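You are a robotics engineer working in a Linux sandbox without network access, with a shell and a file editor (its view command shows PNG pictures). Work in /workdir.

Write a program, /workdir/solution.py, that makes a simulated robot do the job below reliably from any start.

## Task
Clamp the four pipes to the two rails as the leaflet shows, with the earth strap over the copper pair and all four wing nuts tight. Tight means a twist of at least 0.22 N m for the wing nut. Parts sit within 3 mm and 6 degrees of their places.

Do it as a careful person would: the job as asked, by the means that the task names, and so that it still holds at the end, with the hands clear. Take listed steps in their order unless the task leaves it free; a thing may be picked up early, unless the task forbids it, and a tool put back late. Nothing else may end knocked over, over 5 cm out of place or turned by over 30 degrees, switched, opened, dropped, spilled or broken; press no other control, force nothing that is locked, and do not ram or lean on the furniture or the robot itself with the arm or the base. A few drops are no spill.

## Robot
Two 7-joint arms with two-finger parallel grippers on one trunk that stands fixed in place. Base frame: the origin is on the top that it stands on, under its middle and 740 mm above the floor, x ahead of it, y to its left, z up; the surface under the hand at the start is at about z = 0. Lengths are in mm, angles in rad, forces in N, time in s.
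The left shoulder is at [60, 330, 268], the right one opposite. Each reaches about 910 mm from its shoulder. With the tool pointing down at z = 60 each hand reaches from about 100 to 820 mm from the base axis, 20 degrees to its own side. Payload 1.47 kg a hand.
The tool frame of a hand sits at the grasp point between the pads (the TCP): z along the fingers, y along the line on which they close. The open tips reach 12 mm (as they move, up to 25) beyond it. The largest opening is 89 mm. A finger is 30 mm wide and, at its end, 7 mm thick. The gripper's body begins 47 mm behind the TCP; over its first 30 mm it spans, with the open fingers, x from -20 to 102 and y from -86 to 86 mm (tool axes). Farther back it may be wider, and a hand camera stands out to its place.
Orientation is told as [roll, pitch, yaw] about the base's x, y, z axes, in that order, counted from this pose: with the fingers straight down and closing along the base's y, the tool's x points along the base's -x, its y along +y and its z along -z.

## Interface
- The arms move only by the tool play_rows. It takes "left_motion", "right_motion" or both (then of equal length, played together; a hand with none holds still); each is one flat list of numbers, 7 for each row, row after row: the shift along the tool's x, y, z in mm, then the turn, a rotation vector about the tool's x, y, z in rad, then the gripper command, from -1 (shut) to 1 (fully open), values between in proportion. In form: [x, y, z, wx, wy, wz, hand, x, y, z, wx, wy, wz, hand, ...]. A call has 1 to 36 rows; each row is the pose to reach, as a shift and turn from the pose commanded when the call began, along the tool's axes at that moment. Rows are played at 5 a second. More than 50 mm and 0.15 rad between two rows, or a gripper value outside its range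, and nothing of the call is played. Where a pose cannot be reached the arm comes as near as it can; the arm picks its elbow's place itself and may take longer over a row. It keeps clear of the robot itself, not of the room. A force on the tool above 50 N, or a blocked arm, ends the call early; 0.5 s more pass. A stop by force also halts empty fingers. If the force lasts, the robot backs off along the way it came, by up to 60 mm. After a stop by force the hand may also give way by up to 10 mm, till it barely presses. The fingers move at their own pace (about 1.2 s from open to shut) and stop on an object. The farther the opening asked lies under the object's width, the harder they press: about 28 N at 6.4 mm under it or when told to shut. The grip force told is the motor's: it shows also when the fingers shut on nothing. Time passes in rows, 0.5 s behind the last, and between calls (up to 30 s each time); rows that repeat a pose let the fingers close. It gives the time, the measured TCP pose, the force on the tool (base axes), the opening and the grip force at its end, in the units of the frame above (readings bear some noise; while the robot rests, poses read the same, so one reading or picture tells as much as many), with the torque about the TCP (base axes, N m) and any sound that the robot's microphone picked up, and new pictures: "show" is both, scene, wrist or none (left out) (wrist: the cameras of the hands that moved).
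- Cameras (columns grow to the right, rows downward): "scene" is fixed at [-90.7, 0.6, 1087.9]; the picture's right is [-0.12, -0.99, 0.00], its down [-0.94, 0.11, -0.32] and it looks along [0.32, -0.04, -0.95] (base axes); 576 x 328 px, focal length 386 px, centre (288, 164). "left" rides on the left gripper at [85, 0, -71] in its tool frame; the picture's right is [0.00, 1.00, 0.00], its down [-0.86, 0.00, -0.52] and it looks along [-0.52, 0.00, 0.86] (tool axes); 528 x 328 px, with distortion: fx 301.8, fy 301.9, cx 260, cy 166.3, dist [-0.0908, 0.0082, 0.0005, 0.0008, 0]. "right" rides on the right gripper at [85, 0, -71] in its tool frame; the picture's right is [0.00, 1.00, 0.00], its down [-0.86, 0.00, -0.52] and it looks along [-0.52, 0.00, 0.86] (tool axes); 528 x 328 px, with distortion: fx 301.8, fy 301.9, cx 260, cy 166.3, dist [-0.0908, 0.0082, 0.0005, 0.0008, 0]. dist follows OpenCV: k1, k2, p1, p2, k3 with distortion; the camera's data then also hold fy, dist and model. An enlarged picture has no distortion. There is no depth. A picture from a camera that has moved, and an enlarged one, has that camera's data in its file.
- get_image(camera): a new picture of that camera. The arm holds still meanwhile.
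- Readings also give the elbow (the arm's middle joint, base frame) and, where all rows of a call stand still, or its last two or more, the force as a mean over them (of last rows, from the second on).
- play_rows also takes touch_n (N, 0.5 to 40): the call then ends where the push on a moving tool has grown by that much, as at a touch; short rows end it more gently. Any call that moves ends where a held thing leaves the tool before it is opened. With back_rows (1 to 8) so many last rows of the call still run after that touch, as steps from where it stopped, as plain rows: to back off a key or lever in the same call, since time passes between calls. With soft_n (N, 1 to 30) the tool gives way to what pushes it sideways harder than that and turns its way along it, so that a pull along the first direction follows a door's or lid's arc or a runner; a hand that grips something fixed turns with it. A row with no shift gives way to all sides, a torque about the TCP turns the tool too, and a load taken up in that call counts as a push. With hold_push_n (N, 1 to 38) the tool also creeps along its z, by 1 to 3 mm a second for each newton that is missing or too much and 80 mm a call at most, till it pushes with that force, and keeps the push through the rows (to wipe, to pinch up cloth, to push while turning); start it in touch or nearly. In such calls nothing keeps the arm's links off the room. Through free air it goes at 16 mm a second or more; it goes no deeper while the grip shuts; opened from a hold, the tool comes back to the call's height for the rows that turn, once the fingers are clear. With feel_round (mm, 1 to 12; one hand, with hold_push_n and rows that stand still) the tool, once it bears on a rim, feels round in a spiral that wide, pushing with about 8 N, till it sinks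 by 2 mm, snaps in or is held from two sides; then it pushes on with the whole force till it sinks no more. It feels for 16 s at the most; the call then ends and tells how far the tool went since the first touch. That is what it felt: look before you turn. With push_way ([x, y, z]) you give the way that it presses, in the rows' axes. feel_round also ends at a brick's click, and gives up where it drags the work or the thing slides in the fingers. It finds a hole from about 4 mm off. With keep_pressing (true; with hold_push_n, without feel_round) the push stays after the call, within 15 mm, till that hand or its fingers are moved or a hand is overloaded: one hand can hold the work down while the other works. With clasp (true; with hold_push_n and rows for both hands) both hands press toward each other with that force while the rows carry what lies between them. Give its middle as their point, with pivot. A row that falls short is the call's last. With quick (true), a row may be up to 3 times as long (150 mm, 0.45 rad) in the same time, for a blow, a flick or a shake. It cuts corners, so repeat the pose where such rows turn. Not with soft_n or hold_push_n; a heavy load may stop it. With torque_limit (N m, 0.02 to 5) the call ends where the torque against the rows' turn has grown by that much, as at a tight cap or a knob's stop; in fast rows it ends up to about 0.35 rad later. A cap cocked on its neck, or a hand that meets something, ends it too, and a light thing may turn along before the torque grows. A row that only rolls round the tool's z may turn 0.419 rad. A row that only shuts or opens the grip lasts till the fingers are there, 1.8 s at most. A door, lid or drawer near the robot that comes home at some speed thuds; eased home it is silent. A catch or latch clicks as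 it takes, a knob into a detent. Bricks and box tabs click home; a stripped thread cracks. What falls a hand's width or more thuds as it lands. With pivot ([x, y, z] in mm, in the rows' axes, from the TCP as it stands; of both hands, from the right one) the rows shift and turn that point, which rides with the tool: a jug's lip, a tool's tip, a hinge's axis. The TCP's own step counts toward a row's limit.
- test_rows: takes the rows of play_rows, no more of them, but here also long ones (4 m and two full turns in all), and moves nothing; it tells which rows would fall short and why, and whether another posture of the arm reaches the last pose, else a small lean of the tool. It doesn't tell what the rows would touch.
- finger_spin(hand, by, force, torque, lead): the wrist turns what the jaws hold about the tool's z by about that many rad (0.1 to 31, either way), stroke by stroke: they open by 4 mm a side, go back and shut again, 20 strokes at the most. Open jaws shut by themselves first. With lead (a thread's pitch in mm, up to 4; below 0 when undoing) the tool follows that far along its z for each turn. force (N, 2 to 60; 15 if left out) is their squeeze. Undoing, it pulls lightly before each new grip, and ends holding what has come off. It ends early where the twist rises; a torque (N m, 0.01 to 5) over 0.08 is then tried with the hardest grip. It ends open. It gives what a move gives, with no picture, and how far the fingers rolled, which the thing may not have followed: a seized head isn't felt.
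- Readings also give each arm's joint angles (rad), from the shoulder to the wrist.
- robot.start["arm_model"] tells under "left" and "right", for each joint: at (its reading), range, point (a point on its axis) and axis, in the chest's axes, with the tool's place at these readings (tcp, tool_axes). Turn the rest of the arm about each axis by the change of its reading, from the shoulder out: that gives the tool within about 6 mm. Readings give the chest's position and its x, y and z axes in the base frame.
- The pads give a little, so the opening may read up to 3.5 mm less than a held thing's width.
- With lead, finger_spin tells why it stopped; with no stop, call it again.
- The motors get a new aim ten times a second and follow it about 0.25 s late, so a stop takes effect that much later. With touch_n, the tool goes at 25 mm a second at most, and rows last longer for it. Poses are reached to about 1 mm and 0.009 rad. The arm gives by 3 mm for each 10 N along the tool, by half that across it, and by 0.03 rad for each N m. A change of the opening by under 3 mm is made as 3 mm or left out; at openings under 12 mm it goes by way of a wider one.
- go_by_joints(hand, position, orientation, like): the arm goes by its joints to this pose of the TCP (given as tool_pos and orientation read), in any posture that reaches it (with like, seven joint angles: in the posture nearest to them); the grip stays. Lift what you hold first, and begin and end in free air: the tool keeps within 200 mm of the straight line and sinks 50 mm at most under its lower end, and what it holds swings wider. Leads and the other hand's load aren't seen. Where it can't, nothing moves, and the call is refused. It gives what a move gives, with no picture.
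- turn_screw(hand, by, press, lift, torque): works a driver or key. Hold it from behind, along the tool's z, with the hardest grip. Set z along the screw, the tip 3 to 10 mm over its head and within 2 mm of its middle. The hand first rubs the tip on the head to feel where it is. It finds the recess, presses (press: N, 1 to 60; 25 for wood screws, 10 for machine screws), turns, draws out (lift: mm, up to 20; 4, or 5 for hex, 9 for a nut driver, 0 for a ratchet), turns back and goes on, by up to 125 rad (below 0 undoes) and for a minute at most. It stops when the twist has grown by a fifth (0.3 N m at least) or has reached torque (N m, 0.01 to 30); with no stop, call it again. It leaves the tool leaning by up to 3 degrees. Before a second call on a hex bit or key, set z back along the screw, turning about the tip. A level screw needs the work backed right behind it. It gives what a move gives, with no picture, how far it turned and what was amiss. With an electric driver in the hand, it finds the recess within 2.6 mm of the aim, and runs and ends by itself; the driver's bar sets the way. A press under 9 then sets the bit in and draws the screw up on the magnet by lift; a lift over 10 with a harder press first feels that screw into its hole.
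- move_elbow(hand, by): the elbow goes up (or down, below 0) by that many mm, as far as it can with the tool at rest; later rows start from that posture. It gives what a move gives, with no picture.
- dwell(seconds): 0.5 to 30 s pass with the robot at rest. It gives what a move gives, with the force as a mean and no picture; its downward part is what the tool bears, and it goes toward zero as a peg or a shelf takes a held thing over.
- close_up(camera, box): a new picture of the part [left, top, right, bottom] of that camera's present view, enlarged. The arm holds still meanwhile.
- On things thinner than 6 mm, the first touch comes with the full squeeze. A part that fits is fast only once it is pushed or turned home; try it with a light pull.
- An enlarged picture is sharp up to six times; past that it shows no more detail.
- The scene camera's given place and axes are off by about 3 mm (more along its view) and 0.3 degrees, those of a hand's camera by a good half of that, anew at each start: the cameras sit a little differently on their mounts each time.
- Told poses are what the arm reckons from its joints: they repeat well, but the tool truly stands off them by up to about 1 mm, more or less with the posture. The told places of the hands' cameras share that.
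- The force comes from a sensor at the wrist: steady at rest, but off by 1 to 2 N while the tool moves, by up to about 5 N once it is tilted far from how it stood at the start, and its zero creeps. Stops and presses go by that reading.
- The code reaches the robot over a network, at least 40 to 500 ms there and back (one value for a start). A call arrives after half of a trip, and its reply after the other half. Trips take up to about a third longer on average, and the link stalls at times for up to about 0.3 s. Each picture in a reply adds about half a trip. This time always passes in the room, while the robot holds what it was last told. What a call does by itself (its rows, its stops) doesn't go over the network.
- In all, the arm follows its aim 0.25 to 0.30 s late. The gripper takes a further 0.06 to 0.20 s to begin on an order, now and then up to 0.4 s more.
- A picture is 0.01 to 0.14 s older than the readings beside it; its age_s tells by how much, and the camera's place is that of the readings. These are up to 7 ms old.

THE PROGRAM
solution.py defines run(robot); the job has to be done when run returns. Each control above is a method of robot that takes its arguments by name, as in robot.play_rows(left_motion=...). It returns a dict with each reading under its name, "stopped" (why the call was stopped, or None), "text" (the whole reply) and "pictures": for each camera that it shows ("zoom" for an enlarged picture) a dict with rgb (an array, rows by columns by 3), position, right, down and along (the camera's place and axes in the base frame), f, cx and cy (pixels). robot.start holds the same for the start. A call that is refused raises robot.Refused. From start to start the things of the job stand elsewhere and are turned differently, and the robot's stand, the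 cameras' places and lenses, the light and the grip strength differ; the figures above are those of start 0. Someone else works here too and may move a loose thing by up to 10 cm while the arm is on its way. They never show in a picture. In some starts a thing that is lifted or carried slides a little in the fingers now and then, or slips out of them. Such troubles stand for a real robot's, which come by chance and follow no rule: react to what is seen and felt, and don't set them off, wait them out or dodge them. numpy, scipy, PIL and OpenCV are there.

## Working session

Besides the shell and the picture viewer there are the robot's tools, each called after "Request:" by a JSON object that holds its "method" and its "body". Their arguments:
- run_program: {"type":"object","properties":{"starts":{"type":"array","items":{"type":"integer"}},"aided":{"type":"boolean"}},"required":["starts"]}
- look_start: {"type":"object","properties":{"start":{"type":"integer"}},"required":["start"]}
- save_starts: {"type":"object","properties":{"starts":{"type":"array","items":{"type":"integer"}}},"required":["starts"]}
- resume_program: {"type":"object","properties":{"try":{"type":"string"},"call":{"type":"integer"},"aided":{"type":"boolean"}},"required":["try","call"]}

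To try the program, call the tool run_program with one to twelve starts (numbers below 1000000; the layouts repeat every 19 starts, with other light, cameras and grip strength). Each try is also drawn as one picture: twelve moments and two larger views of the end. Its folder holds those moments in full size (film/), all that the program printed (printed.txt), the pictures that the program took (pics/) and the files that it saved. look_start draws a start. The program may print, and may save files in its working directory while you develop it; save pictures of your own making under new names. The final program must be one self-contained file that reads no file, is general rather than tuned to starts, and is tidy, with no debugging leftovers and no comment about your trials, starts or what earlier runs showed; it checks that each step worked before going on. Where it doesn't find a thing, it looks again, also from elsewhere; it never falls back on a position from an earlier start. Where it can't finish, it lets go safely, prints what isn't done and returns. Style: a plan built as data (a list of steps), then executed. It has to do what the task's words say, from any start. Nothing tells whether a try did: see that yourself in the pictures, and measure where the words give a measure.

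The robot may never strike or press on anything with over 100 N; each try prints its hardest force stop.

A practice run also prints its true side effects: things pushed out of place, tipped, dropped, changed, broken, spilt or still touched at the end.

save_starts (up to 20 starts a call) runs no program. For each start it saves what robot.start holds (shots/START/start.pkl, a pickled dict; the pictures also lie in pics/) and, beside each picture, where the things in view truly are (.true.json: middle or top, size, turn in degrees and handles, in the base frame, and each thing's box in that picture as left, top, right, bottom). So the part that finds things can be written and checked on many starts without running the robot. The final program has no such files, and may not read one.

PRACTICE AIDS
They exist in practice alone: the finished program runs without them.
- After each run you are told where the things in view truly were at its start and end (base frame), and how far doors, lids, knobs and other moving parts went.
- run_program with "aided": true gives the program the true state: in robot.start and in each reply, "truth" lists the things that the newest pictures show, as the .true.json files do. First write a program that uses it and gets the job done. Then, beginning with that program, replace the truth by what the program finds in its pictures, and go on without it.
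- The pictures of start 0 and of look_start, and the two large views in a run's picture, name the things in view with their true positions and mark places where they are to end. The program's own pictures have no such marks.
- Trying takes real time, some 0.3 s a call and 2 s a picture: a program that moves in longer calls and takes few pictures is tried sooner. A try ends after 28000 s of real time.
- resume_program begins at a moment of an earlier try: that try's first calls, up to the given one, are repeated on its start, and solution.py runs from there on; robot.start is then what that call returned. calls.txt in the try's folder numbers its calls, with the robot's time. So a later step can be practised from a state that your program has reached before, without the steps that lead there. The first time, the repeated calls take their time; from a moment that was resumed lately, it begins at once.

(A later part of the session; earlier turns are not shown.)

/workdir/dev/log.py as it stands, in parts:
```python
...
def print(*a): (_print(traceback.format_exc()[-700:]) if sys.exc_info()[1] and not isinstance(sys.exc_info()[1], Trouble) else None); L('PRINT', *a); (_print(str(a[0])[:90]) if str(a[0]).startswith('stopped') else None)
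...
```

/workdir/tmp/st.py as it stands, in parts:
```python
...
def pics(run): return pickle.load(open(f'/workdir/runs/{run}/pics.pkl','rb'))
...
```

Request:
{"method": "run_program", "body": {"starts": [157,176,195,214,228,152,171]}}

```text
start 157: the program ran to its end; ended at 222 s after 126 calls; force stops 0; side effects: none; picture: runs/072_start157/film.png
truly, at the start (base frame, mm): small clamp saddle middle [94.0, 88.0, 11.0], turned 179.0 degrees; small clamp top middle [143.0, -34.0, 11.0], turned -49.0 degrees; hot copper pipe middle [340.0, 303.0, 17.0], turned -90.0 degrees; small clamp saddle middle [238.0, -129.0, 11.0], turned -36.0 degrees; small clamp top middle [614.0, -203.0, 11.0], turned -65.0 degrees; cold copper pipe middle [340.0, 353.0, 17.0], turned -90.0 degrees; large clamp saddle middle [103.0, -153.0, 14.0], turned -60.0 degrees; large clamp top middle [380.0, -107.0, 13.0], turned 170.0 degrees; waste pipe middle [340.0, 408.0, 22.0], turned -90.0 degrees; large clamp saddle middle [251.0, -381.0, 14.0], turned -97.0 degrees; large clamp top middle [406.0, -324.0, 13.0], turned 108.0 degrees; waste pipe middle [340.0, 469.0, 22.0], turned -90.0 degrees; earth strap middle [150.0, 248.0, 10.0], turned -4.0 degrees; wing nut middle [35.0, 176.0, 7.0], turned -54.0 degrees; wing nut middle [135.0, 175.0, 7.0], turned 30.0 degrees; wing nut middle [447.0, 4.0, 7.0], turned -2.0 degrees
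truly, at the end (base frame, mm): small clamp saddle middle [94.0, 88.0, 11.0], turned 179.0 degrees; small clamp top middle [143.0, -34.0, 11.0], turned -49.0 degrees; hot copper pipe middle [340.0, 303.0, 17.0], turned -90.0 degrees; small clamp saddle middle [238.0, -129.0, 11.0], turned -36.0 degrees; small clamp top middle [614.0, -203.0, 11.0], turned -65.0 degrees; cold copper pipe middle [340.0, 353.0, 17.0], turned -90.0 degrees; large clamp saddle middle [103.0, -153.0, 14.0], turned -60.0 degrees; large clamp top middle [380.0, -107.0, 13.0], turned 170.0 degrees; waste pipe middle [340.0, 408.0, 22.0], turned -90.0 degrees; large clamp saddle middle [251.0, -381.0, 14.0], turned -97.0 degrees; large clamp top middle [406.0, -324.0, 13.0], turned 108.0 degrees; waste pipe middle [340.0, 469.0, 22.0], turned -90.0 degrees; earth strap middle [560.0, -371.0, 10.0], turned -90.0 degrees; wing nut middle [322.0, 609.0, 6.0], turned 60.0 degrees; wing nut middle [35.0, 176.0, 7.0], turned -54.0 degrees; wing nut middle [136.0, 175.0, 7.0], turned 30.0 degrees
RESULT earth strap [149. 248.] 0 63
RESULT wing nut [ 82. 416.] 1 64
end 222.1 119

start 176: the program ran to its end; ended at 322 s after 230 calls; force stops 0; side effects: none; picture: runs/072_start176/film.png
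truly, at the start (base frame, mm): small clamp saddle middle [94.0, 88.0, 11.0], turned 179.0 degrees; small clamp top middle [143.0, -33.0, 11.0], turned -49.0 degrees; hot copper pipe middle [340.0, 303.0, 17.0], turned -90.0 degrees; small clamp saddle middle [238.0, -129.0, 11.0], turned -36.0 degrees; small clamp top middle [614.0, -203.0, 11.0], turned -65.0 degrees; cold copper pipe middle [340.0, 353.0, 17.0], turned -90.0 degrees; large clamp saddle middle [103.0, -153.0, 14.0], turned -60.0 degrees; large clamp top middle [380.0, -107.0, 13.0], turned 170.0 degrees; waste pipe middle [340.0, 408.0, 22.0], turned -90.0 degrees; large clamp saddle middle [251.0, -381.0, 14.0], turned -97.0 degrees; large clamp top middle [407.0, -324.0, 13.0], turned 108.0 degrees; waste pipe middle [340.0, 469.0, 22.0], turned -90.0 degrees; earth strap middle [150.0, 248.0, 10.0], turned -4.0 degrees; wing nut middle [35.0, 176.0, 7.0], turned -54.0 degrees; wing nut middle [135.0, 175.0, 7.0], turned 30.0 degrees; wing nut middle [447.0, 4.0, 7.0], turned -2.0 degrees
truly, at the end (base frame, mm): small clamp saddle middle [94.0, 88.0, 11.0], turned 179.0 degrees; small clamp top middle [143.0, -33.0, 11.0], turned -49.0 degrees; hot copper pipe middle [340.0, 303.0, 17.0], turned -90.0 degrees; small clamp saddle middle [238.0, -129.0, 11.0], turned -36.0 degrees; small clamp top middle [614.0, -203.0, 11.0], turned -65.0 degrees; cold copper pipe middle [340.0, 353.0, 17.0], turned -90.0 degrees; large clamp saddle middle [103.0, -153.0, 14.0], turned -60.0 degrees; large clamp top middle [380.0, -107.0, 13.0], turned 170.0 degrees; waste pipe middle [340.0, 408.0, 22.0], turned -90.0 degrees; large clamp top middle [407.0, -324.0, 13.0], turned 108.0 degrees; waste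 pipe middle [340.0, 469.0, 22.0], turned -90.0 degrees; earth strap middle [561.0, -369.0, 10.0], turned -90.0 degrees; wing nut middle [328.0, 606.0, 11.0], turned -120.0 degrees; wing nut middle [35.0, 175.0, 7.0], turned -54.0 degrees; wing nut middle [136.0, 175.0, 7.0], turned 30.0 degrees; wing nut middle [447.0, 4.0, 7.0], turned -2.0 degrees
RESULT earth strap [150. 248.] 2 135
RESULT wing nut [ 83. 415.] 1 86
end 321.8 175

start 195: the program ran to its end; ended at 121 s after 61 calls; force stops 0; side effects: none; picture: runs/072_start195/film.png
truly, at the start (base frame, mm): small clamp saddle middle [94.0, 88.0, 11.0], turned 179.0 degrees; small clamp top middle [143.0, -33.0, 11.0], turned -49.0 degrees; hot copper pipe middle [340.0, 303.0, 17.0], turned -90.0 degrees; small clamp saddle middle [238.0, -129.0, 11.0], turned -36.0 degrees; small clamp top middle [614.0, -203.0, 11.0], turned -65.0 degrees; cold copper pipe middle [340.0, 353.0, 17.0], turned -90.0 degrees; large clamp saddle middle [103.0, -153.0, 14.0], turned -60.0 degrees; large clamp top middle [380.0, -107.0, 13.0], turned 170.0 degrees; waste pipe middle [340.0, 408.0, 22.0], turned -90.0 degrees; large clamp top middle [407.0, -324.0, 13.0], turned 108.0 degrees; waste pipe middle [340.0, 469.0, 22.0], turned -90.0 degrees; earth strap middle [150.0, 248.0, 10.0], turned -4.0 degrees; wing nut middle [135.0, 175.0, 7.0], turned 30.0 degrees; wing nut middle [447.0, 4.0, 7.0], turned -2.0 degrees; leaflet middle [620.0, 138.0, 133.0], turned -87.0 degrees
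truly, at the end (base frame, mm): small clamp saddle middle [94.0, 88.0, 11.0], turned 179.0 degrees; small clamp top middle [143.0, -33.0, 11.0], turned -49.0 degrees; hot copper pipe middle [340.0, 303.0, 17.0], turned -90.0 degrees; small clamp saddle middle [238.0, -129.0, 11.0], turned -36.0 degrees; small clamp top middle [614.0, -203.0, 11.0], turned -65.0 degrees; cold copper pipe middle [340.0, 353.0, 17.0], turned -90.0 degrees; large clamp saddle middle [103.0, -153.0, 14.0], turned -60.0 degrees; large clamp top middle [380.0, -107.0, 13.0], turned 170.0 degrees; waste pipe middle [340.0, 408.0, 22.0], turned -90.0 degrees; large clamp saddle middle [251.0, -381.0, 14.0], turned -97.0 degrees; waste pipe middle [340.0, 469.0, 22.0], turned -90.0 degrees; earth strap middle [150.0, 248.0, 10.0], turned -4.0 degrees; wing nut middle [135.0, 175.0, 7.0], turned 30.0 degrees; wing nut middle [447.0, 4.0, 7.0], turned -2.0 degrees; connector channel middle [170.0, -885.0, 12.0], turned -92.0 degrees; short splice rail middle [265.0, -800.0, 23.0], turned -93.0 degrees
end 120.9 61

start 214: the program ran to its end; ended at 219 s after 128 calls; force stops 0; side effects: none; picture: runs/072_start214/film.png
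truly, at the start (base frame, mm): small clamp saddle middle [94.0, 88.0, 11.0], turned 179.0 degrees; small clamp top middle [143.0, -33.0, 11.0], turned -49.0 degrees; hot copper pipe middle [340.0, 303.0, 17.0], turned -90.0 degrees; small clamp saddle middle [238.0, -129.0, 11.0], turned -36.0 degrees; small clamp top middle [614.0, -203.0, 11.0], turned -65.0 degrees; cold copper pipe middle [340.0, 353.0, 17.0], turned -90.0 degrees; large clamp saddle middle [103.0, -153.0, 14.0], turned -60.0 degrees; large clamp top middle [380.0, -107.0, 13.0], turned 170.0 degrees; waste pipe middle [340.0, 408.0, 22.0], turned -90.0 degrees; large clamp saddle middle [251.0, -381.0, 14.0], turned -97.0 degrees; large clamp top middle [407.0, -324.0, 13.0], turned 108.0 degrees; waste pipe middle [340.0, 469.0, 22.0], turned -90.0 degrees; earth strap middle [150.0, 248.0, 10.0], turned -4.0 degrees; wing nut middle [135.0, 175.0, 7.0], turned 30.0 degrees; wing nut middle [447.0, 4.0, 7.0], turned -2.0 degrees; leaflet middle [620.0, 138.0, 133.0], turned -87.0 degrees
truly, at the end (base frame, mm): small clamp saddle middle [94.0, 88.0, 11.0], turned 179.0 degrees; small clamp top middle [143.0, -33.0, 11.0], turned -49.0 degrees; hot copper pipe middle [340.0, 303.0, 17.0], turned -90.0 degrees; small clamp saddle middle [238.0, -129.0, 11.0], turned -36.0 degrees; small clamp top middle [614.0, -203.0, 11.0], turned -65.0 degrees; cold copper pipe middle [340.0, 353.0, 17.0], turned -90.0 degrees; large clamp saddle middle [103.0, -153.0, 14.0], turned -60.0 degrees; large clamp top middle [380.0, -107.0, 13.0], turned 170.0 degrees; waste pipe middle [340.0, 408.0, 22.0], turned -90.0 degrees; large clamp saddle middle [251.0, -381.0, 14.0], turned -97.0 degrees;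 large clamp top middle [407.0, -324.0, 13.0], turned 108.0 degrees; waste pipe middle [340.0, 469.0, 22.0], turned -90.0 degrees; earth strap middle [560.0, -370.0, 10.0], turned -90.0 degrees; wing nut middle [399.0, 649.0, 7.0], turned 60.0 degrees; wing nut middle [35.0, 176.0, 7.0], turned -54.0 degrees; wing nut middle [136.0, 175.0, 7.0], turned 30.0 degrees
RESULT earth strap [149. 248.] 0 61
RESULT wing nut [ 82. 415.] 1 61
end 218.8 121

start 228: the program ran to its end; ended at 250 s after 148 calls; force stops 0; side effects: none; picture: runs/072_start228/film.png
truly, at the start (base frame, mm): small clamp top middle [332.0, -246.0, 11.0], turned 52.0 degrees; hot copper pipe middle [340.0, 203.0, 17.0], turned -90.0 degrees; small clamp saddle middle [230.0, -254.0, 11.0], turned 99.0 degrees; small clamp top middle [41.0, -119.0, 11.0], turned 77.0 degrees; cold copper pipe middle [340.0, 253.0, 17.0], turned -90.0 degrees; large clamp saddle middle [177.0, -467.0, 14.0], turned 122.0 degrees; large clamp top middle [375.0, -441.0, 13.0], turned -74.0 degrees; waste pipe middle [340.0, 308.0, 22.0], turned -90.0 degrees; large clamp saddle middle [248.0, -373.0, 14.0], turned -88.0 degrees; large clamp top middle [442.0, -229.0, 13.0], turned 57.0 degrees; waste pipe middle [340.0, 369.0, 22.0], turned -90.0 degrees; wing nut middle [421.0, 158.0, 7.0], turned -168.0 degrees; wing nut middle [451.0, 27.0, 7.0], turned 34.0 degrees; wing nut middle [29.0, -238.0, 7.0], turned 116.0 degrees; leaflet middle [630.0, 4.0, 133.0], turned -80.0 degrees; lock bolt middle [278.0, -714.0, 32.0], turned -90.0 degrees
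truly, at the end (base frame, mm): small clamp saddle middle [145.0, -121.0, 11.0], turned 8.0 degrees; small clamp top middle [332.0, -246.0, 11.0], turned 52.0 degrees; hot copper pipe middle [340.0, 203.0, 17.0], turned -90.0 degrees; small clamp saddle middle [230.0, -254.0, 11.0], turned 99.0 degrees; small clamp top middle [41.0, -119.0, 11.0], turned 77.0 degrees; cold copper pipe middle [340.0, 253.0, 17.0], turned -90.0 degrees; large clamp saddle middle [177.0, -467.0, 14.0], turned 122.0 degrees; large clamp top middle [375.0, -441.0, 13.0], turned -74.0 degrees; waste pipe middle [340.0, 308.0, 22.0], turned -90.0 degrees; large clamp saddle middle [248.0, -373.0, 14.0], turned -88.0 degrees; large clamp top middle [442.0, -229.0, 13.0], turned 57.0 degrees; waste pipe middle [340.0, 369.0, 22.0], turned -90.0 degrees; earth strap middle [180.0, 234.0, 10.0], turned -71.0 degrees; wing nut middle [421.0, 158.0, 7.0], turned -168.0 degrees; wing nut middle [451.0, 27.0, 7.0], turned 34.0 degrees; wing nut middle [521.0, -404.0, 11.0], turned -2.0 degrees
RESULT wing nut [  28. -239.] 1 164
end 249.8 148

start 152: the program ran to its end; ended at 200 s after 118 calls; force stops 0; side effects: none; picture: runs/072_start152/film.png
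truly, at the start (base frame, mm): small clamp top middle [332.0, -246.0, 11.0], turned 52.0 degrees; hot copper pipe middle [340.0, 203.0, 17.0], turned -90.0 degrees; small clamp saddle middle [230.0, -254.0, 11.0], turned 99.0 degrees; small clamp top middle [41.0, -119.0, 11.0], turned 77.0 degrees; cold copper pipe middle [340.0, 253.0, 17.0], turned -90.0 degrees; large clamp saddle middle [177.0, -467.0, 14.0], turned 122.0 degrees; large clamp top middle [374.0, -441.0, 13.0], turned -74.0 degrees; waste pipe middle [340.0, 308.0, 22.0], turned -90.0 degrees; large clamp saddle middle [248.0, -374.0, 14.0], turned -88.0 degrees; large clamp top middle [442.0, -229.0, 13.0], turned 57.0 degrees; waste pipe middle [340.0, 369.0, 22.0], turned -90.0 degrees; wing nut middle [421.0, 158.0, 7.0], turned -168.0 degrees; wing nut middle [83.0, -11.0, 7.0], turned -56.0 degrees; wing nut middle [451.0, 27.0, 7.0], turned 34.0 degrees; wing nut middle [29.0, -238.0, 7.0], turned 116.0 degrees; leaflet middle [630.0, 4.0, 133.0], turned -80.0 degrees
truly, at the end (base frame, mm): small clamp saddle middle [145.0, -122.0, 11.0], turned 8.0 degrees; small clamp top middle [332.0, -246.0, 11.0], turned 52.0 degrees; hot copper pipe middle [340.0, 203.0, 17.0], turned -90.0 degrees; small clamp saddle middle [230.0, -254.0, 11.0], turned 99.0 degrees; small clamp top middle [41.0, -119.0, 11.0], turned 77.0 degrees; cold copper pipe middle [340.0, 253.0, 17.0], turned -90.0 degrees; large clamp saddle middle [177.0, -467.0, 14.0], turned 122.0 degrees; large clamp top middle [374.0, -441.0, 13.0], turned -74.0 degrees; waste pipe middle [340.0, 308.0, 22.0], turned -90.0 degrees; large clamp saddle middle [248.0, -374.0, 14.0], turned -88.0 degrees; large clamp top middle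 [442.0, -229.0, 13.0], turned 57.0 degrees; waste pipe middle [340.0, 369.0, 22.0], turned -90.0 degrees; earth strap middle [180.0, 234.0, 10.0], turned -71.0 degrees; wing nut middle [421.0, 158.0, 7.0], turned -168.0 degrees; wing nut middle [83.0, -11.0, 7.0], turned -56.0 degrees; wing nut middle [451.0, 27.0, 7.0], turned 34.0 degrees
RESULT wing nut [  27. -238.] 1 110
end 199.6 118

start 171: the program ran to its end; ended at 340 s after 244 calls; force stops 0; side effects: none; picture: runs/072_start171/film.png
truly, at the start (base frame, mm): small clamp saddle middle [145.0, -122.0, 11.0], turned 8.0 degrees; small clamp top middle [332.0, -246.0, 11.0], turned 52.0 degrees; hot copper pipe middle [340.0, 203.0, 17.0], turned -90.0 degrees; small clamp saddle middle [230.0, -254.0, 11.0], turned 99.0 degrees; small clamp top middle [41.0, -119.0, 11.0], turned 77.0 degrees; cold copper pipe middle [340.0, 253.0, 17.0], turned -90.0 degrees; large clamp top middle [374.0, -441.0, 13.0], turned -74.0 degrees; waste pipe middle [340.0, 308.0, 22.0], turned -90.0 degrees; large clamp saddle middle [248.0, -374.0, 14.0], turned -88.0 degrees; large clamp top middle [442.0, -229.0, 13.0], turned 57.0 degrees; waste pipe middle [340.0, 369.0, 22.0], turned -90.0 degrees; earth strap middle [180.0, 234.0, 10.0], turned -71.0 degrees; wing nut middle [421.0, 158.0, 7.0], turned -168.0 degrees; wing nut middle [83.0, -11.0, 7.0], turned -56.0 degrees; wing nut middle [451.0, 27.0, 7.0], turned 34.0 degrees; leaflet middle [630.0, 4.0, 133.0], turned -80.0 degrees
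truly, at the end (base frame, mm): small clamp saddle middle [145.0, -122.0, 11.0], turned 8.0 degrees; small clamp top middle [332.0, -246.0, 11.0], turned 52.0 degrees; hot copper pipe middle [340.0, 203.0, 17.0], turned -90.0 degrees; small clamp saddle middle [230.0, -254.0, 11.0], turned 99.0 degrees; small clamp top middle [41.0, -119.0, 11.0], turned 77.0 degrees; cold copper pipe middle [340.0, 253.0, 17.0], turned -90.0 degrees; large clamp saddle middle [177.0, -467.0, 14.0], turned 122.0 degrees; large clamp top middle [374.0, -441.0, 13.0], turned -74.0 degrees; waste pipe middle [340.0, 308.0, 22.0], turned -90.0 degrees; large clamp saddle middle [248.0, -374.0, 14.0], turned -88.0 degrees; large clamp top middle [442.0, -229.0, 13.0], turned 57.0 degrees; waste pipe middle [340.0, 369.0, 22.0], turned -90.0 degrees; earth strap middle [180.0, 234.0, 10.0], turned -71.0 degrees; wing nut middle [421.0, 158.0, 7.0], turned -168.0 degrees; wing nut middle [83.0, -11.0, 7.0], turned -56.0 degrees; wing nut middle [451.0, 27.0, 7.0], turned 34.0 degrees
RESULT wing nut [  29. -236.] 3 248
end 340.4 183
```

```bash
cd /workdir; cut -c1-900 runs/072_start195/log.txt | head; for s in 176 171 228; do echo == $s; cut -c1-190 runs/072_start$s/log.txt | grep -v "test\|play" | sed -n 4,36p; done
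```

```text
[67|46] cal right [-0.4  0.5  1.3 -0.1  0.1  0. ] [341.2  89.6  -0. ] b-0 l180
[96|59] cal left [-0.5 -0.7 -0.9  0.1 -0.1 -0. ] [339.9  90.2   0.1] b0 l180
[96|59] survey cold pipe [340. 353.] 0.90; hot pipe [340. 303.] 0.82; large saddle [ 251. -381.] 0.86; large saddle [ 103. -154.] 0.69; large top [ 381. -108.] 0.86; large top [ 407. -324.] 0.84; small saddle [ 239. -130.] 0.93; small top [ 615. -203.] 0.91; small top [143. -34.] 0.81; waste pipe [339. 408.] 0.97; waste pipe [339. 469.] 0.96; wing nut [448.   4.] 0.95; wing nut [411. 756.] 0.40; wing nut [429. 140.] 0.39; wing nut [349. 844.] 0.38; wing nut [353. 782.] 0.38; wing nut [410. 808.] 0.37; wing nut [350. 725.] 0.35; wing nut [276. 755.] 0.30
[121|61] END cpu 26.108742892 rss 215
== 176
[126|69] inspect earth strap [149.9 248.    9.7] moved [-0.3  0.3 -0.3] q0.76 up1.00 
[128|71] PICK earth strap right w 22 [156.2 247.6  30.6] b-4 l20 cost 4.9 direct
[135|75] PRINT trouble the fingers shut on 0 mm instead of 22 mm
[146|79]   SLIPPED OUT to [233. 185. 150.] b-4 l20
[152|82]   NO WAY right [173.7 246.4 125.9] b-4 l10 from [284.1 110.7 326.4] b-10 l0 [1.098, 0.049, 0.003, 1.703, 0.0, 1.386, 1.281]
[165|90]   NO WAY right [193.4 245.1 122.4] b-4 l10 from [284.1 110.7 326.4] b-8 l0 [1.094, 0.047, 0.007, 1.705, 0.0, 1.386, 1.248]
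[167|92] PRINT trouble the earth strap isn't where it was seen
[167|92] SEARCH earth strap [149.9 248.    9.7] {}
[176|94]   SLIPPED OUT to [229.7 224.7 191.1] b-4 l10
[192|101] found [110. 212.] q0.84 u1.0
[207|107] PRINT LEANT: stopped (left hand): the arm was blocked (arm near the other arm) [1.302, 0.229, 0.061, 1.609, 0.18, 1.347, 1.443]
[207|107]     go_b r  [132.4 201.3 280.2] F [ 0.2 -0.1 -5.6] Tz 0.0 w 38.0 q7 1.443 ['stopped (left hand): the arm was blocked (arm near the other arm)']
[210|109] inspect earth strap [110.  213.    9.8] moved [ 0.   0.8 -0.2] q0.82 up1.00 
[212|112] PICK earth strap right w 22 [106.4 213.5  30.8] b-8 l20 cost 5.2 direct
[218|116]   load [ 0.2 -0.1  0.2  0.  -0.4  0.1] borne 0.85 w22.0 
[231|124] SET DOWN [ 560.9 -369.5   10. ]
[231|124] PRINT RESULT earth strap [150. 248.  10.] 2 135
[243|130] inspect wing nut [ 82.5 415.4   6.8] moved [-0.   0.6  0. ] q0.80 up-0.17 
[247|132] PUSH wing nut left [ 82.5 415.4   6.8] [ 47.6 421.8  30.3] b94 l30 by [124.7   8.    0. ] cost 29.1
[262|138] SEARCH wing nut [170.3 421.    6.8] {}
[264|140] found [447.   4.] q0.97 u-0.2; [135. 175.] q0.93 u-0.2; [ 35. 175.] q0.85 u-0.2; [193. 429.] q0.64 u-0.2
[281|151] inspect wing nut [192.4 429.4   6.6] moved [-0.8  0.5 -0.1] q0.96 up-0.44 
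[284|153] PICK wing nut left w 39 [200.9 422.9  27.1] b-37 l10 cost 15.0 relay
[292|158]   load [ 0.1 -0.8 -0.2 -2.1  0.2  0.1] borne 0.93 w38.7 
[318|174] SET DOWN [320.3 610.1  10.5]
[318|174] PRINT RESULT wing nut [ 83. 415.   7.] 1 86
[322|175] END cpu 30.167653685 rss 215
== 171
[116|67] inspect wing nut [  27.4 -236.7    6.3] moved [-1.2 -0.2 -0.5] q0.78 up-0.18 
[119|69] PUSH wing nut right [  27.4 -236.7    6.3] [  -5.2 -248.9   31.1] b107 l33 by [148.9  71.2   0. ] cost 27.6
[136|75] SEARCH wing nut [ 131.8 -186.8    6.3] {}
[154|83] found [452.  28.] q0.98 u-0.2; [420. 157.] q0.92 u-0.2; [ 84. -11.] q0.87 u-0.2; [ 106. -230.] q0.87 u-0.2
[173|93]   NO WAY left [  87.9 -195.4  100.3] b-62 l20 from [150.  889.9 370. ] b81 l0 [-1.374, 0.358, -0.051, 1.171, 0.017, 1.611, -0.01]
[173|93]   NO WAY left [  84.8 -189.6   74.5] b-62 l20 from [150.  889.9 370. ] b81 l0 [-1.374, 0.358, -0.051, 1.171, 0.017, 1.611, -0.01]
[182|99] inspect wing nut [ 105.2 -230.     6.2] moved [-0.8 -0.1 -0.6] q0.80 up-0.40 
[193|106] inspect wing nut [ 105.1 -230.5    6.1] moved [-0.1 -0.5 -0.1] q0.72 up-0.41 
[196|108] PUSH wing nut left [ 105.1 -230.5    6.1] [  72.6 -235.6   30.2] b107 l30 by [81.3 24.9  0. ] cost 25.3
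[208|113] SEARCH wing nut [ 162.  -213.1    6.1] {}
[224|122] found [452.  28.] q0.98 u-0.2; [420. 157.] q0.92 u-0.2; [ 84. -11.] q0.87 u-0.2; [ 175. -227.] q0.73 u-0.2
[250|135]   NO WAY left [ 170.3 -226.   108. ] b-15 l0 from [ 284.2 -110.5  326.6] b1 l0 [1.061, 0.051, 0.04, 1.698, -0.002, 1.391, 1.117]
[256|139]   NO WAY left [ 155.8 -222.2   86. ] b-15 l0 from [ 231.6 -185.7  209.1] b-7 l0 [1.199, 0.258, 0.054, 1.772, -0.012, 1.11, 1.14]
[265|147]   NO WAY left [ 189.6 -231.   108. ] b-15 l0 from [ 284.2 -110.5  326.6] b-1 l0 [1.098, 0.054, 0.002, 1.695, 0.002, 1.396, 1.093]
[267|150] inspect wing nut [ 174.3 -227.2    6.6] moved [-0.6 -0.1 -0.2] q0.82 up-0.42 
[270|152] PICK wing nut left w 39 [ 184.8 -229.8   27.1] b-14 l10 cost 11.6 relay
[276|157]   load [ 0.1 -1.2 -0.1 -1.5  0.1  0. ] borne 0.95 w38.8 
[282|160]   SLIPPED OUT to [ 192.7 -171.7  178.9] b-14 l10
[283|161]     go_b l  [ 277.4 -121.3  314. ] F [ 0.2 -0.4  1.3] Tz 0.0 w 0.0 q7 0.944 ['heard: thud', 'stopped (left hand): the held thing left the tool']
[283|161] PRINT trouble the wing nut slipped out of the fingers
[283|161] SEARCH wing nut [ 277.4 -121.3  314. ] {}
[331|181]   perched wing nut at [ -55. -115.] 4 views: [-15.7 -97.7  13.5] [-0.  0.  1.] q0.85
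[331|181] found [452.  28.] q0.98 u-0.2; [420. 157.] q0.92 u-0.2; [ 84. -11.] q0.87 u-0.2; [ 324. -108.] q0.85 u1.0
[331|181] PRINT RESULT wing nut [  29. -236.    7.] 3 248
[340|183] END cpu 47.650908344 rss 324
== 228
[102|60]   NO WAY right [   6.9 -198.1   96.8] b117 l30 from [ 150.1 -890.   370. ] b-81 l0 [-1.377, 0.363, -0.051, 1.161, 0.021, 1.618, -0.012]
[113|67] inspect wing nut [  29.4 -237.8    6.4] moved [ 1.2  1.7 -0.4] q0.70 up-0.18 
[116|69] PUSH wing nut right [  29.4 -237.8    6.4] [  -3.1 -250.3   31.1] b108 l33 by [139.2  68.1   0. ] cost 28.4
[132|75] SEARCH wing nut [ 127.  -190.1    6.4] {}
[145|81] found [ 82. -11.] q0.79 u-0.2; [450.  28.] q0.92 u-0.2; [420. 158.] q0.89 u-0.2; [ 123. -221.] q0.77 u-0.2
[155|89] inspect wing nut [ 122.9 -221.2    5.9] moved [-0.2  0.  -0.9] q0.91 up-0.41 
[178|103] inspect wing nut [ 123.2 -222.     6.4] moved [ 0.3 -0.7  0.6] q0.94 up-0.40 
[199|116] inspect wing nut [ 122.5 -221.2    6.1] moved [-0.6  0.8 -0.3] q0.92 up-0.41 
[221|129] inspect wing nut [ 122.8 -221.9    6.4] moved [ 0.3 -0.7  0.3] q0.86 up-0.40 
[225|131] PICK wing nut right w 39 [ 134.8 -223.7   28.7] b172 l45 cost 18.6 relay
[231|136]   load [-0.3 -0.2  0.   0.2  0.   0. ] borne 0.87 w38.8 
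[243|144] SET DOWN [ 519.7 -410.    10.6]
[243|144] PRINT RESULT wing nut [  28. -239.    7.] 1 164
[250|148] END cpu 40.010003229 rss 216
```

View /workdir/runs/072_start195/film.png

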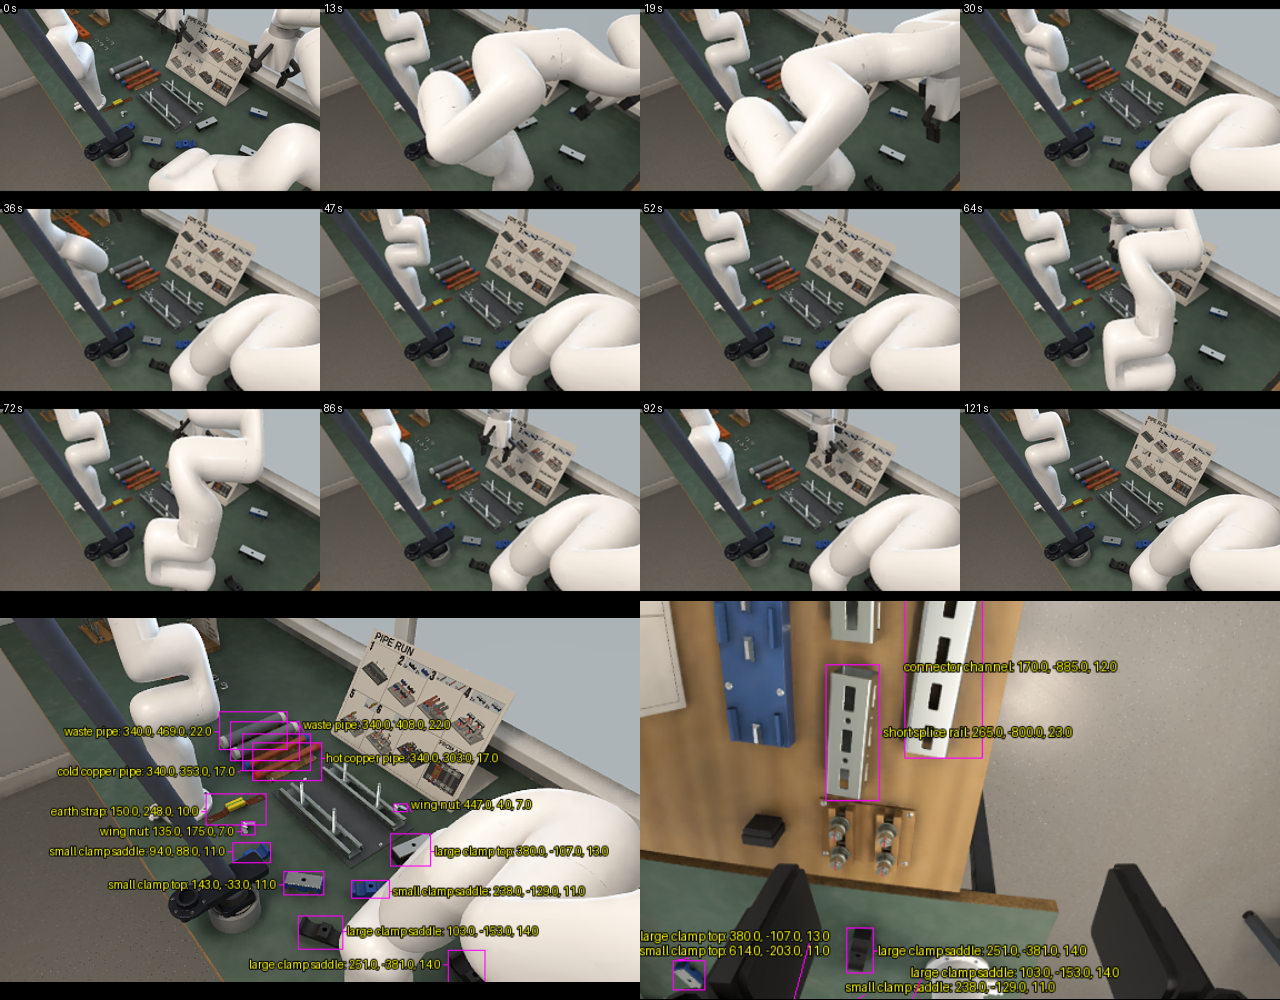

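```bash
cd /workdir/tmp; cat > t4.py <<'E'
from st import *
for run in sys.argv[1:]:
    ps=pics(run)
    print(run)
    for p in ps[:22:2]: print('  ',p['n'],p['side'],np.round(p['pic']['position']),np.round(p['pic']['along'],2))
E
python3 t4.py 072_start195 072_start214; python3 - <<'E'
import json,glob
for s in (195,214):
    print(sorted(glob.glob(f'/workdir/runs/072_start{s}/pics/*'))[:8])
E
```

```text
072_start195
   6 right [320. -98. 449.] [ 0.  -0.2 -1. ]
   9 right [ 321. -299.  450.] [-0.  -0.2 -1. ]
   12 right [ 321. -501.  450.] [ 0.   0.2 -1. ]
   15 right [ 320. -702.  450.] [ 0.   0.2 -1. ]
   18 right [ 321. -901.  450.] [ 0.   0.2 -1. ]
   23 left [320.  99. 450.] [ 0.   0.2 -1. ]
   26 left [320. 299. 450.] [ 0.   0.2 -1. ]
   29 left [320. 501. 450.] [-0.  -0.2 -1. ]
   32 left [320. 700. 450.] [ 0.  -0.2 -1. ]
   35 left [320. 901. 450.] [-0.  -0.2 -1. ]
   40 right [363.  50. 356.] [-0.1  0.2 -1. ]
072_start214
   5 right [320. -99. 449.] [ 0.  -0.2 -1. ]
   8 right [ 320. -299.  449.] [-0.  -0.2 -1. ]
   11 right [ 320. -501.  450.] [-0.   0.2 -1. ]
   14 right [ 320. -702.  449.] [-0.   0.2 -1. ]
   17 right [ 320. -902.  449.] [ 0.   0.2 -1. ]
   22 left [320.  98. 450.] [ 0.   0.2 -1. ]
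   25 left [320. 299. 450.] [ 0.   0.2 -1. ]
   28 left [320. 502. 450.] [-0.  -0.2 -1. ]
   31 left [320. 701. 450.] [-0.  -0.2 -1. ]
   34 left [321. 901. 450.] [-0.  -0.2 -1. ]
   39 right [362.  49. 356.] [-0.1  0.2 -1. ]
['/workdir/runs/072_start195/pics/000_left.json', '/workdir/runs/072_start195/pics/000_left.png', '/workdir/runs/072_start195/pics/000_right.json', '/workdir/runs/072_start195/pics/000_right.png', '/workdir/runs/072_start195/pics/000_scene.json', '/workdir/runs/072_start195/pics/000_scene.png', '/workdir/runs/072_start195/pics/007_zoom.json', '/workdir/runs/072_start195/pics/007_zoom.png']
['/workdir/runs/072_start214/pics/000_left.json', '/workdir/runs/072_start214/pics/000_left.png', '/workdir/runs/072_start214/pics/000_right.json', '/workdir/runs/072_start214/pics/000_right.png', '/workdir/runs/072_start214/pics/000_scene.json', '/workdir/runs/072_start214/pics/000_scene.png', '/workdir/runs/072_start214/pics/006_zoom.json', '/workdir/runs/072_start214/pics/006_zoom.png']
```

```bash
cd /workdir/tmp; cat > t5.py <<'E'
from st import *
rows=[]
for run in ('072_start195','072_start214'):
    ps=pics(run)
    rows.append(np.hstack([cv2.resize(p['pic']['rgb'][...,:3],(500,326)) for p in ps[10:13]]))
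    print([p['pic']['rgb'].shape for p in ps[10:13]])
cv2.imwrite('a.png',np.vstack(rows)[...,::-1])
E
python3 t5.py; cat ../src/f_find.py
```

```text
[(328, 528, 3), (328, 528, 3), (328, 528, 3)]
[(328, 528, 3), (328, 528, 3), (328, 528, 3)]
# ---------------------------------------------------------------------------------------------
# Finding things
# ---------------------------------------------------------------------------------------------


def colours(picture):
    """The paint that each pixel shows, and its brightness beside that of the mat around it."""
    if not hasattr(picture, 'paints'):
        red, green, blue = np.moveaxis(np.log(cv2.GaussianBlur(picture.rgb.astype(np.float32), (0, 0), 1) + 6), 2, 0)
        warm, cool = red - green, blue - green
        likely = (0.6 * warm + 0.4 * cool < -0.085) & (np.abs(warm + 0.22) < 0.15) & (np.abs(cool + 0.08) < 0.13)
        if likely.mean() > 0.05:
            warm, cool = warm - np.median(warm[likely]) - 0.21, cool - np.median(cool[likely]) - 0.08
        near = cv2.GaussianBlur(cv2.resize(np.dstack([green * likely, likely]).astype(np.float32), None,
                                           fx=0.125, fy=0.125, interpolation=cv2.INTER_AREA), (0, 0), 4)
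        overall = np.median(green[likely] if likely.any() else green)
        picture.brightness = green - cv2.resize((near[..., 0] + 0.01 * overall) / (near[..., 1] + 0.01), picture.size)
        needed = np.interp(picture.brightness, (-0.45, -0.2, 0.2, 0.4, 0.6), (0.1, 0.075, 0.075, 0.11, 0.2))
        picture.paints = np.select(
            [(cool > 0.22) & (warm < -0.08), (warm > 0.65) & (cool > -0.24), (cool < -0.6) & (warm < 0.15),
             (warm > 0.08) & (cool < -0.2), -0.6 * warm - 0.4 * cool > needed, picture.brightness < -0.15],
            [BLUE, RED, YELLOW, COPPER, MAT, DARK], METAL).astype(np.uint8)
    return picture.paints


def grown(mask, pixels):
    size = 2 * int(round(abs(pixels))) + 1
    change = cv2.dilate if pixels > 0 else cv2.erode
    return change(mask.astype(np.uint8), cv2.getStructuringElement(cv2.MORPH_ELLIPSE, (size, size))) > 0


def edge_distances(picture):
    """For eight directions, the distance from each pixel to the nearest edge that faces that way."""
    if not hasattr(picture, 'distances'):
        xx, xy, yy = np.moveaxis(edge_tensor(picture), 2, 0)
        angle, size = 0.5 * np.arctan2(2 * xy, xx - yy), np.minimum(np.sqrt(xx + yy) / picture.grain, 300) * 100
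        edges = cv2.Canny((size * np.cos(angle)).astype(np.int16), (size * np.sin(angle)).astype(np.int16),
                          250, 450, L2gradient=True) > 0
        picture.distances = np.array([
            cv2.distanceTransform((~(edges & (np.abs(np.sin(angle - i * np.pi / 8)) < 0.36))).astype(np.uint8),
                                  cv2.DIST_L2, 3) for i in range(8)])
    return picture.distances


def templates(picture, shape, places, count):
    """So many outline points of the shape in each pose, and which way their edges face in the picture."""
    shown = shape.facing(moved(np.linalg.inv(places), picture.eye[None])[:, 0]) * shape.weights
    picks = np.array([np.searchsorted(row, (np.arange(count) + 0.5) / count * row[-1]) for row in np.cumsum(shown, 1)])
    points = moved(places, shape.points[picks])
    normals = image_normals(picture, points, shape.tangents[picks] @ places[:, :3, :3].transpose(0, 2, 1))
    return points, np.round(np.arctan2(normals[..., 1], normals[..., 0]) * 8 / np.pi).astype(int) % 8


def search(picture, shape, places, radius, count=2):
    """Slide the poses over the table by up to radius; the few that lie best on the picture's edges."""
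    places, maps = np.array(places), edge_distances(picture)
    points, sectors = templates(picture, shape, places, 70)
    middles = moved(places, shape.middle[None])[:, 0]
    scale = picture.focal / picture.local(middles)[:, 2].mean()
    step = max(1.0, shape.radius / 30, 1 / scale)
    offsets = np.array([(x, y, 0) for x, y in product(np.arange(-radius, radius + 0.01, step), repeat=2)])
    slides = picture.pixels(middles[:, None] + offsets) - picture.pixels(middles)[:, None]
    scores = np.zeros(slides.shape[:2])
    for i, outline_pixels in enumerate(picture.pixels(points)):
        u, v = np.clip(outline_pixels + slides[i, :, None] + 0.5, 0, picture.size - 1).astype(int).T
        scores[i] = np.maximum(0, 1 - maps[sectors[i, :, None], v, u] / (2.2 * step * scale)).mean(0)
    best = []
    for _ in range(count):
        i, j = np.unravel_index(scores.argmax(), scores.shape)
        best.append(shift(*offsets[j]) @ places[i])
        scores[np.einsum('nij,ij->n', places[:, :3, :3], places[i, :3, :3]) > 2.9] = -1
    return best


HEAP_REACH = 60


def search_heap(pictures, kind, spot, space):
    """Poses, in any turn and at any height around the spot, that lie best on the edges in several pictures."""
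    shape, spacing = kind.shape, np.clip(340 / kind.shape.radius, 3.5, 18)
    step = np.clip(shape.radius / 20, 1.7, 4)
    angles = list(product(np.arange(0, 360, 18 if kind not in PIPES else 360), 1.4 * spacing * np.arange(-3, 4),
                          np.arange(0, 180, spacing)))
    turns = np.array([pose(axes=axes) for axes in Rotation.from_euler('xyz', angles, degrees=True).as_matrix()])
    turns = turns @ shift(*-shape.middle)
    half, rim, thin = int(HEAP_REACH / step), int(1.3 * shape.radius / step), (shape.high - shape.low).min() / 2
    line = step * np.arange(-half - rim, half + rim + 1)
    grid = spot + np.dstack([*np.meshgrid(line, line, indexing='ij'), np.zeros((len(line),) * 2)])
    inner, stencils, found = grid[rim:-rim, rim:-rim], [], []
    for picture in pictures:
        points, sectors = templates(picture, shape, shift(*spot) @ turns, 42)
        cells = np.round((picture.at_height(picture.pixels(points), spot[2]) - spot)[..., :2] / step).astype(int)
        stencils.append(np.dstack([sectors, np.clip(cells, -rim, rim) + rim]).transpose(1, 2, 0))
    for level in range(12, 100, 20):
        scores = []
        for picture, stencil in zip(pictures, stencils):
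            pixels = picture.pixels(grid + (0, 0, level - spot[2]))
            gaps = np.array([sample(layer + 1, pixels) for layer in edge_distances(picture)]) - 1
            near = np.clip(6.5 - 6 * gaps * picture.local(spot)[2] / picture.focal / (1.7 * step), 0, 6) * (gaps >= 0)
            windows = np.lib.stride_tricks.sliding_window_view(near.astype(np.uint8), inner.shape[:2], (1, 2))
            scores.append(sum(windows[sector, i, j] for sector, i, j in stencil))
        for height in level + np.arange(-8, 9, 4):
            slants = [np.round((spot - p.eye)[:2] * (level - height) / (p.eye[2] - height) / step) for p in pictures]
            total = sum(np.roll(score, slant.astype(int), (1, 2)).astype(np.int16) for score, slant in zip(scores, slants))
            best = total.max(0) * (height > space.lowest(inner, 24) + thin - 6) * (
                height < space.ground(inner, 0.8 * shape.radius) + thin + 14)
            for i, j in np.argwhere((best == cv2.dilate(best.astype(np.int16), np.ones((7, 7)))) & (best > 0)):
                found.append((best[i, j], shift(*inner[i, j, :2], height) @ turns[total[:, i, j].argmax()]))
    return [place for _, place in sorted(found, key=lambda option: -option[0])]


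def likeness(picture, shape, place, others=()):
    """How well the colours inside and around the shape's outline agree with it, from 0 to 1."""
    paints, faces = colours(picture), shape.draw(picture, place)
    scale = picture.focal / picture.local(moved(place, shape.middle))[2]
    known = np.zeros(faces.shape, bool)
    for other in (fingers(picture), *others):
        known |= picture.cover(*other) >= 0
    inside = grown(faces >= 0, -max(1, 0.7 * scale)) & (picture.cover(*fingers(picture)) < 0)
    around = grown(faces >= 0, 2 + 4 * scale) & ~grown(faces >= 0, 2 + scale) & ~known
    if not inside.any():
        return 0.0
    credit = np.eye(8)
    credit[METAL, [DARK, MAT]], credit[DARK, [METAL, MAT]], credit[BLUE, DARK] = (0.5, 0.3), (0.6, 0.3), 0.3
    credit[OTHER, [DARK, METAL]], credit[YELLOW, MAT] = 1, 1
    normals, ray = shape.normals @ place[:3, :3].T, unit(moved(place, shape.middle) - picture.eye)
    mirrors_mat = (shape.paints == METAL) & (ray[2] - 2 * (normals @ ray) * normals[:, 2] < -0.1)
    credits = np.where(mirrors_mat[:, None], np.maximum(credit[METAL], 0.9 * np.isin(range(8), (MAT, DARK))),
                       credit[shape.paints])
    spill = np.isin(paints[around], shape.paints).sum() / (around.sum() + 20)
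    framed = picture.contains(picture.pixels(moved(place, shape.points)), 2).mean()
    return float(credits[faces[inside], paints[inside]].mean() * (1 - spill) * framed)


SURE, DOUBTFUL = 0.55, 0.3


@dataclass(eq=False)
class Sighting:
    kind: Kind
    place: np.ndarray
    quality: float
    perched: bool = False

    @property
    def middle(self):
        return moved(self.place, self.kind.shape.middle)

    def reaches(self, other, margin):
        """Whether it comes within the margin of the box around the other."""
        points, shape = moved(inverse(other.place) @ self.place, self.kind.shape.points), other.kind.shape
        return np.all((points > shape.low - margin) & (points < shape.high + margin), 1).any()

    def clashes(self, other):
        """Whether only one of the two sightings is to be believed."""
        margin = 8 if (self.quality > SURE) != (other.quality > SURE) else -4
        return np.linalg.norm(self.middle - other.middle) < 18 or self.reaches(other, margin) or other.reaches(self, margin)


def sight(picture, kind, spot, radius, rests, others=()):
    """The best match of a kind whose anchor lies near the spot, which is a point on the ground."""
    anchor = kind.shape.middle if kind.anchor is None else kind.anchor
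    found = []
    for index in rests:
        rest = kind.resting(index)
        rest = shift(*-moved(rest, anchor)[:2]) @ rest
        yaws = np.arange(0, 360, np.clip(200 / kind.shape.radius, 2, 8))
        if kind.anchor is None and abs(rest[2, 2]) > 0.99:
            yaws = yaws[yaws < 180]
        for start in search(picture, kind.shape, [shift(*spot) @ turn('z', yaw) @ rest for yaw in yaws], radius):
            place, borne = fit([picture], kind.shape, start, (5, 5, 0.3, 0.3, 0.3, 5), 2.0, others=others)
            found.append(Sighting(kind, place, borne * likeness(picture, kind.shape, place, others)))
    return max(found, key=lambda sighting: sighting.quality)


def sight_perched(pictures, kind, spot, room):
    """The best match of a kind that lies anyhow on or between other things, from pictures taken from several sides."""
    shape, space, others = kind.shape, room.space(), pictures[0].shown(room.things())

    def refit(place):
        for _ in range(2):
            place, borne = fit(pictures, shape, place, (3, 3, 3, 12, 12, 12), 3, others=others)
        alike = np.mean([likeness(picture, shape, place, others) for picture in pictures])
        return Sighting(kind, place, borne * min(1, alike / 0.6) * (space.sunk(shape, place) < 0.25), perched=True)
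    starts = [start for start in search_heap(pictures, kind, spot, space) if space.sunk(shape, start) < 0.4]
    best = max(map(refit, starts[:16] or [shift(*spot)]), key=lambda sighting: sighting.quality)
    tipped = [best.place @ shift(*shape.middle) @ turn(axis, angle / shape.radius) @ shift(*-shape.middle)
              for axis, angle in product('xyz', (-450, 450))]
    return max([best, *map(refit, tipped)], key=lambda sighting: sighting.quality)


def patches(picture, paint, others):
    """Pixel and area (mm2) of each patch of that paint which lies free and isn't one of the other things."""
    paints = colours(picture)
    known, mask = np.zeros(paints.shape, bool), paints == paint
    for shape, place in others:
        covered = picture.cover(shape, place) >= 0
        known |= covered
        if paint in shape.paints or (paint in (DARK, METAL) and shape is not RACK):
            mask &= ~grown(covered, 1)
    mask = grown(grown(mask, -1), 1)
    count, labels, boxes, middles = cv2.connectedComponentsWithStats(mask.astype(np.uint8))
    for i in range(1, count):
        ray = picture.rays(middles[i])
        if ray[2] > -0.3 or boxes[i, 4] < 12:
            continue
        size = (12 - picture.eye[2]) / ray[2] / picture.focal
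        around = grown(labels == i, 12 / size) & ~grown(labels == i, 4 / size)
        if ((paints == MAT) | known)[around].mean() > 0.3:
            yield middles[i], boxes[i, 4] * size ** 2 / -ray[2]


class TopView:
    """What the pictures show of the table, as seen from straight above."""
    CELL, CORNER, CELLS = 4, np.array([-120, -1100]), (225, 550)

    def __init__(self, pictures, known=()):
        self.shares, self.brightness = np.zeros((*self.CELLS, 8), np.float32), np.zeros(self.CELLS, np.float32)
        self.bare = np.zeros(self.CELLS, bool)
        for picture in pictures:
            self.add(picture, known)

    def add(self, picture, known):
        rows, columns = np.indices(self.CELLS)
        points = np.dstack([rows * self.CELL + self.CORNER[0], columns * self.CELL + self.CORNER[1], 0 * rows])
        pixels = np.round(picture.pixels(points)).astype(int)
        seen = picture.contains(pixels) & (picture.local(points)[..., 2] > 0)
        u, v = pixels[seen].T
        weight = unit(picture.eye - points[seen])[:, 2] ** 12
        self.shares[rows[seen], columns[seen], colours(picture)[v, u]] += weight
        self.brightness[seen] += weight * picture.brightness[v, u]
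        covered = sum((picture.cover(*thing) >= 0 for thing in picture.shown(known)), colours(picture) == MAT)
        self.bare[seen] |= covered[v, u]
        picture.forget()

    def clutter(self, tallest):
        """Heights to reckon with where the mat didn't show: the wider a patch, the taller the thing may be."""
        strange = grown(grown(grown((self.shares.sum(2) > 0) & ~self.bare, -1), 4), -3)
        strange[:(130 - self.CORNER[0]) // self.CELL] = False
        depth = cv2.distanceTransform(strange.astype(np.uint8), cv2.DIST_L2, 3) * self.CELL
        return np.minimum(tallest, 20 + 3 * depth) * strange

    def match(self, pattern, yaws):
        """The pose at which a pattern scores most; its entries are (layer, xs, ys, weight) of rectangles."""
        total = self.shares.sum(2) + 1e-6
        layers = {'mat': self.bare, 'wood': self.shares[..., COPPER] / total, 'bright': self.brightness / total,
                  'grey': (self.shares[..., DARK] + self.shares[..., METAL]) / total, 'red': self.shares[..., RED] / total}
        best = -np.inf, None
        for yaw in yaws:
            kernels = {name: np.zeros((121, 121), np.float32) for name, *_ in pattern}
            for name, xs, ys, weight in pattern:
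                corners = moved(turn('z', yaw), rectangle(xs, ys, 0))[:, 1::-1] / self.CELL + 60
                patch = cv2.fillPoly(np.zeros((121, 121), np.float32), [np.round(corners).astype(np.int32)], 1)
                kernels[name] += patch * weight / patch.sum()
            score = sum(cv2.filter2D(layers[name].astype(np.float32), -1, kernel, borderType=cv2.BORDER_CONSTANT)
                        for name, kernel in kernels.items())
            cell = np.array(np.unravel_index(score.argmax(), score.shape))
            if score.max() > best[0]:
                best = score.max(), shift(*(cell * self.CELL + self.CORNER)) @ turn('z', yaw)
        return best[1]


def surround(half_x, half_y, weight):
    return [('mat', xs, ys, weight / 4) for xs, ys in (
        ((half_x + 4, half_x + 20), span(half_y)), ((-half_x - 20, -half_x - 4), span(half_y)),
        (span(half_x), (half_y + 4, half_y + 20)), (span(half_x), (-half_y - 20, -half_y - 4)))]


PLATE_PATTERN = [('grey', span(92), span(146), 1), ('mat', span(92), span(146), -1), *surround(95, 150, 1),
                 ('bright', span(35), span(130), -1), *(('bright', span(16, x), span(125), 0.5) for x in RAILS)]
RACK_PATTERN = [('wood', span(73), span(116), 1.5), ('mat', span(73), span(116), -2), *surround(75, 118, 3),
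                *(('red', span(20, x), span(116), 15) for x in span(95))]
LEAFLET_PATTERN = [('mat', (4, 50), span(205), -1), ('bright', (4, 50), span(205), 1), ('grey', (4, 50), span(205), 0.5),
                   ('mat', (-25, -4), span(205), 1), ('mat', (0, 30), (216, 236), 0.4), ('mat', (0, 30), (-236, -216), 0.4)]
FIXTURES = [(RACK, RACK_PATTERN, range(-90, 90, 5), 0.25), (LEAFLET_FRONT, LEAFLET_PATTERN, range(-45, 45, 3), 0.35),
            (PLATE, PLATE_PATTERN, range(-90, 90, 5), 0.55)]


def find_fixture(pictures, shape, guess):
    """Refine the rough pose of a big thing that stands on the table."""
    pictures = sorted(pictures, key=lambda picture: -outline(picture, shape, guess)[2].sum())[:4]
    starts = search(pictures[0], shape, [guess @ turn('z', yaw) for yaw in np.arange(-6, 6.1, 1.5)], 20, 1)
    return max((fit(pictures, shape, start, (20, 20, 0.1, 0.01, 0.01, 10), 8) for start in (guess, *starts)),
               key=lambda result: result[1])


def spot_parts(picture, kinds, others, every_rest=False):
    """Sightings of these kinds, at most one for each patch of colour."""
    found = []
    for paint in (YELLOW, RED, METAL, BLUE, DARK, COPPER):
        tried = [kind for kind in kinds if paint == kind.patch[0] or (every_rest and paint in kind.shape.paints)]
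        for pixel, area in patches(picture, paint, others) if tried else ():
            if any(picture.cover(s.kind.shape, s.place)[int(pixel[1]), int(pixel[0])] >= 0
                   for s in found if s.quality > SURE):
                continue
            options = []
            for kind in tried:
                usual = paint == kind.patch[0] and kind.patch[1] < area < kind.patch[2]
                if usual or (every_rest and kind.patch[1] / 3 < area < kind.patch[2] * 1.5):
                    spot = picture.at_height(pixel, 0.7 * kind.shape.high[2] + 4 * (kind is WASTE_PIPE))
                    rests = range(len(kind.rests)) if every_rest else (0,)
                    options.append(sight(picture, kind, (*spot[:2], kind.ground), 14, rests, others))
            found += sorted(options, key=lambda sighting: -sighting.quality)[:1]
    return found


def vanished(picture, part):
    """Whether the picture shows the bare mat where the part was, and round about."""
    if not picture.contains(picture.pixels(part.middle), 10):
        return False
    drawn = part.kind.shape.draw(picture, part.place) >= 0
    around = grown(drawn, 8 * picture.focal / picture.local(part.middle)[2])
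    return drawn.any() and (colours(picture)[around] != MAT).sum() < 0.2 * drawn.sum()


def settled(kind, place):
    """The pose in which a part comes to rest on the table when it is let go in this one."""
    rests = [kind.resting(index) @ turn('z', twin) for index in range(len(kind.rests)) for twin in (0, 180)]
    rest = max(rests, key=lambda rest: rest[2, :3] @ place[2, :3])
    spin = place[:3, :3] @ rest[:3, :3].T
    yaw = np.degrees(np.arctan2(spin[1, 0] - spin[0, 1], spin[0, 0] + spin[1, 1]))
    return shift(*moved(place, kind.shape.middle)[:2]) @ turn('z', yaw) @ rest
```

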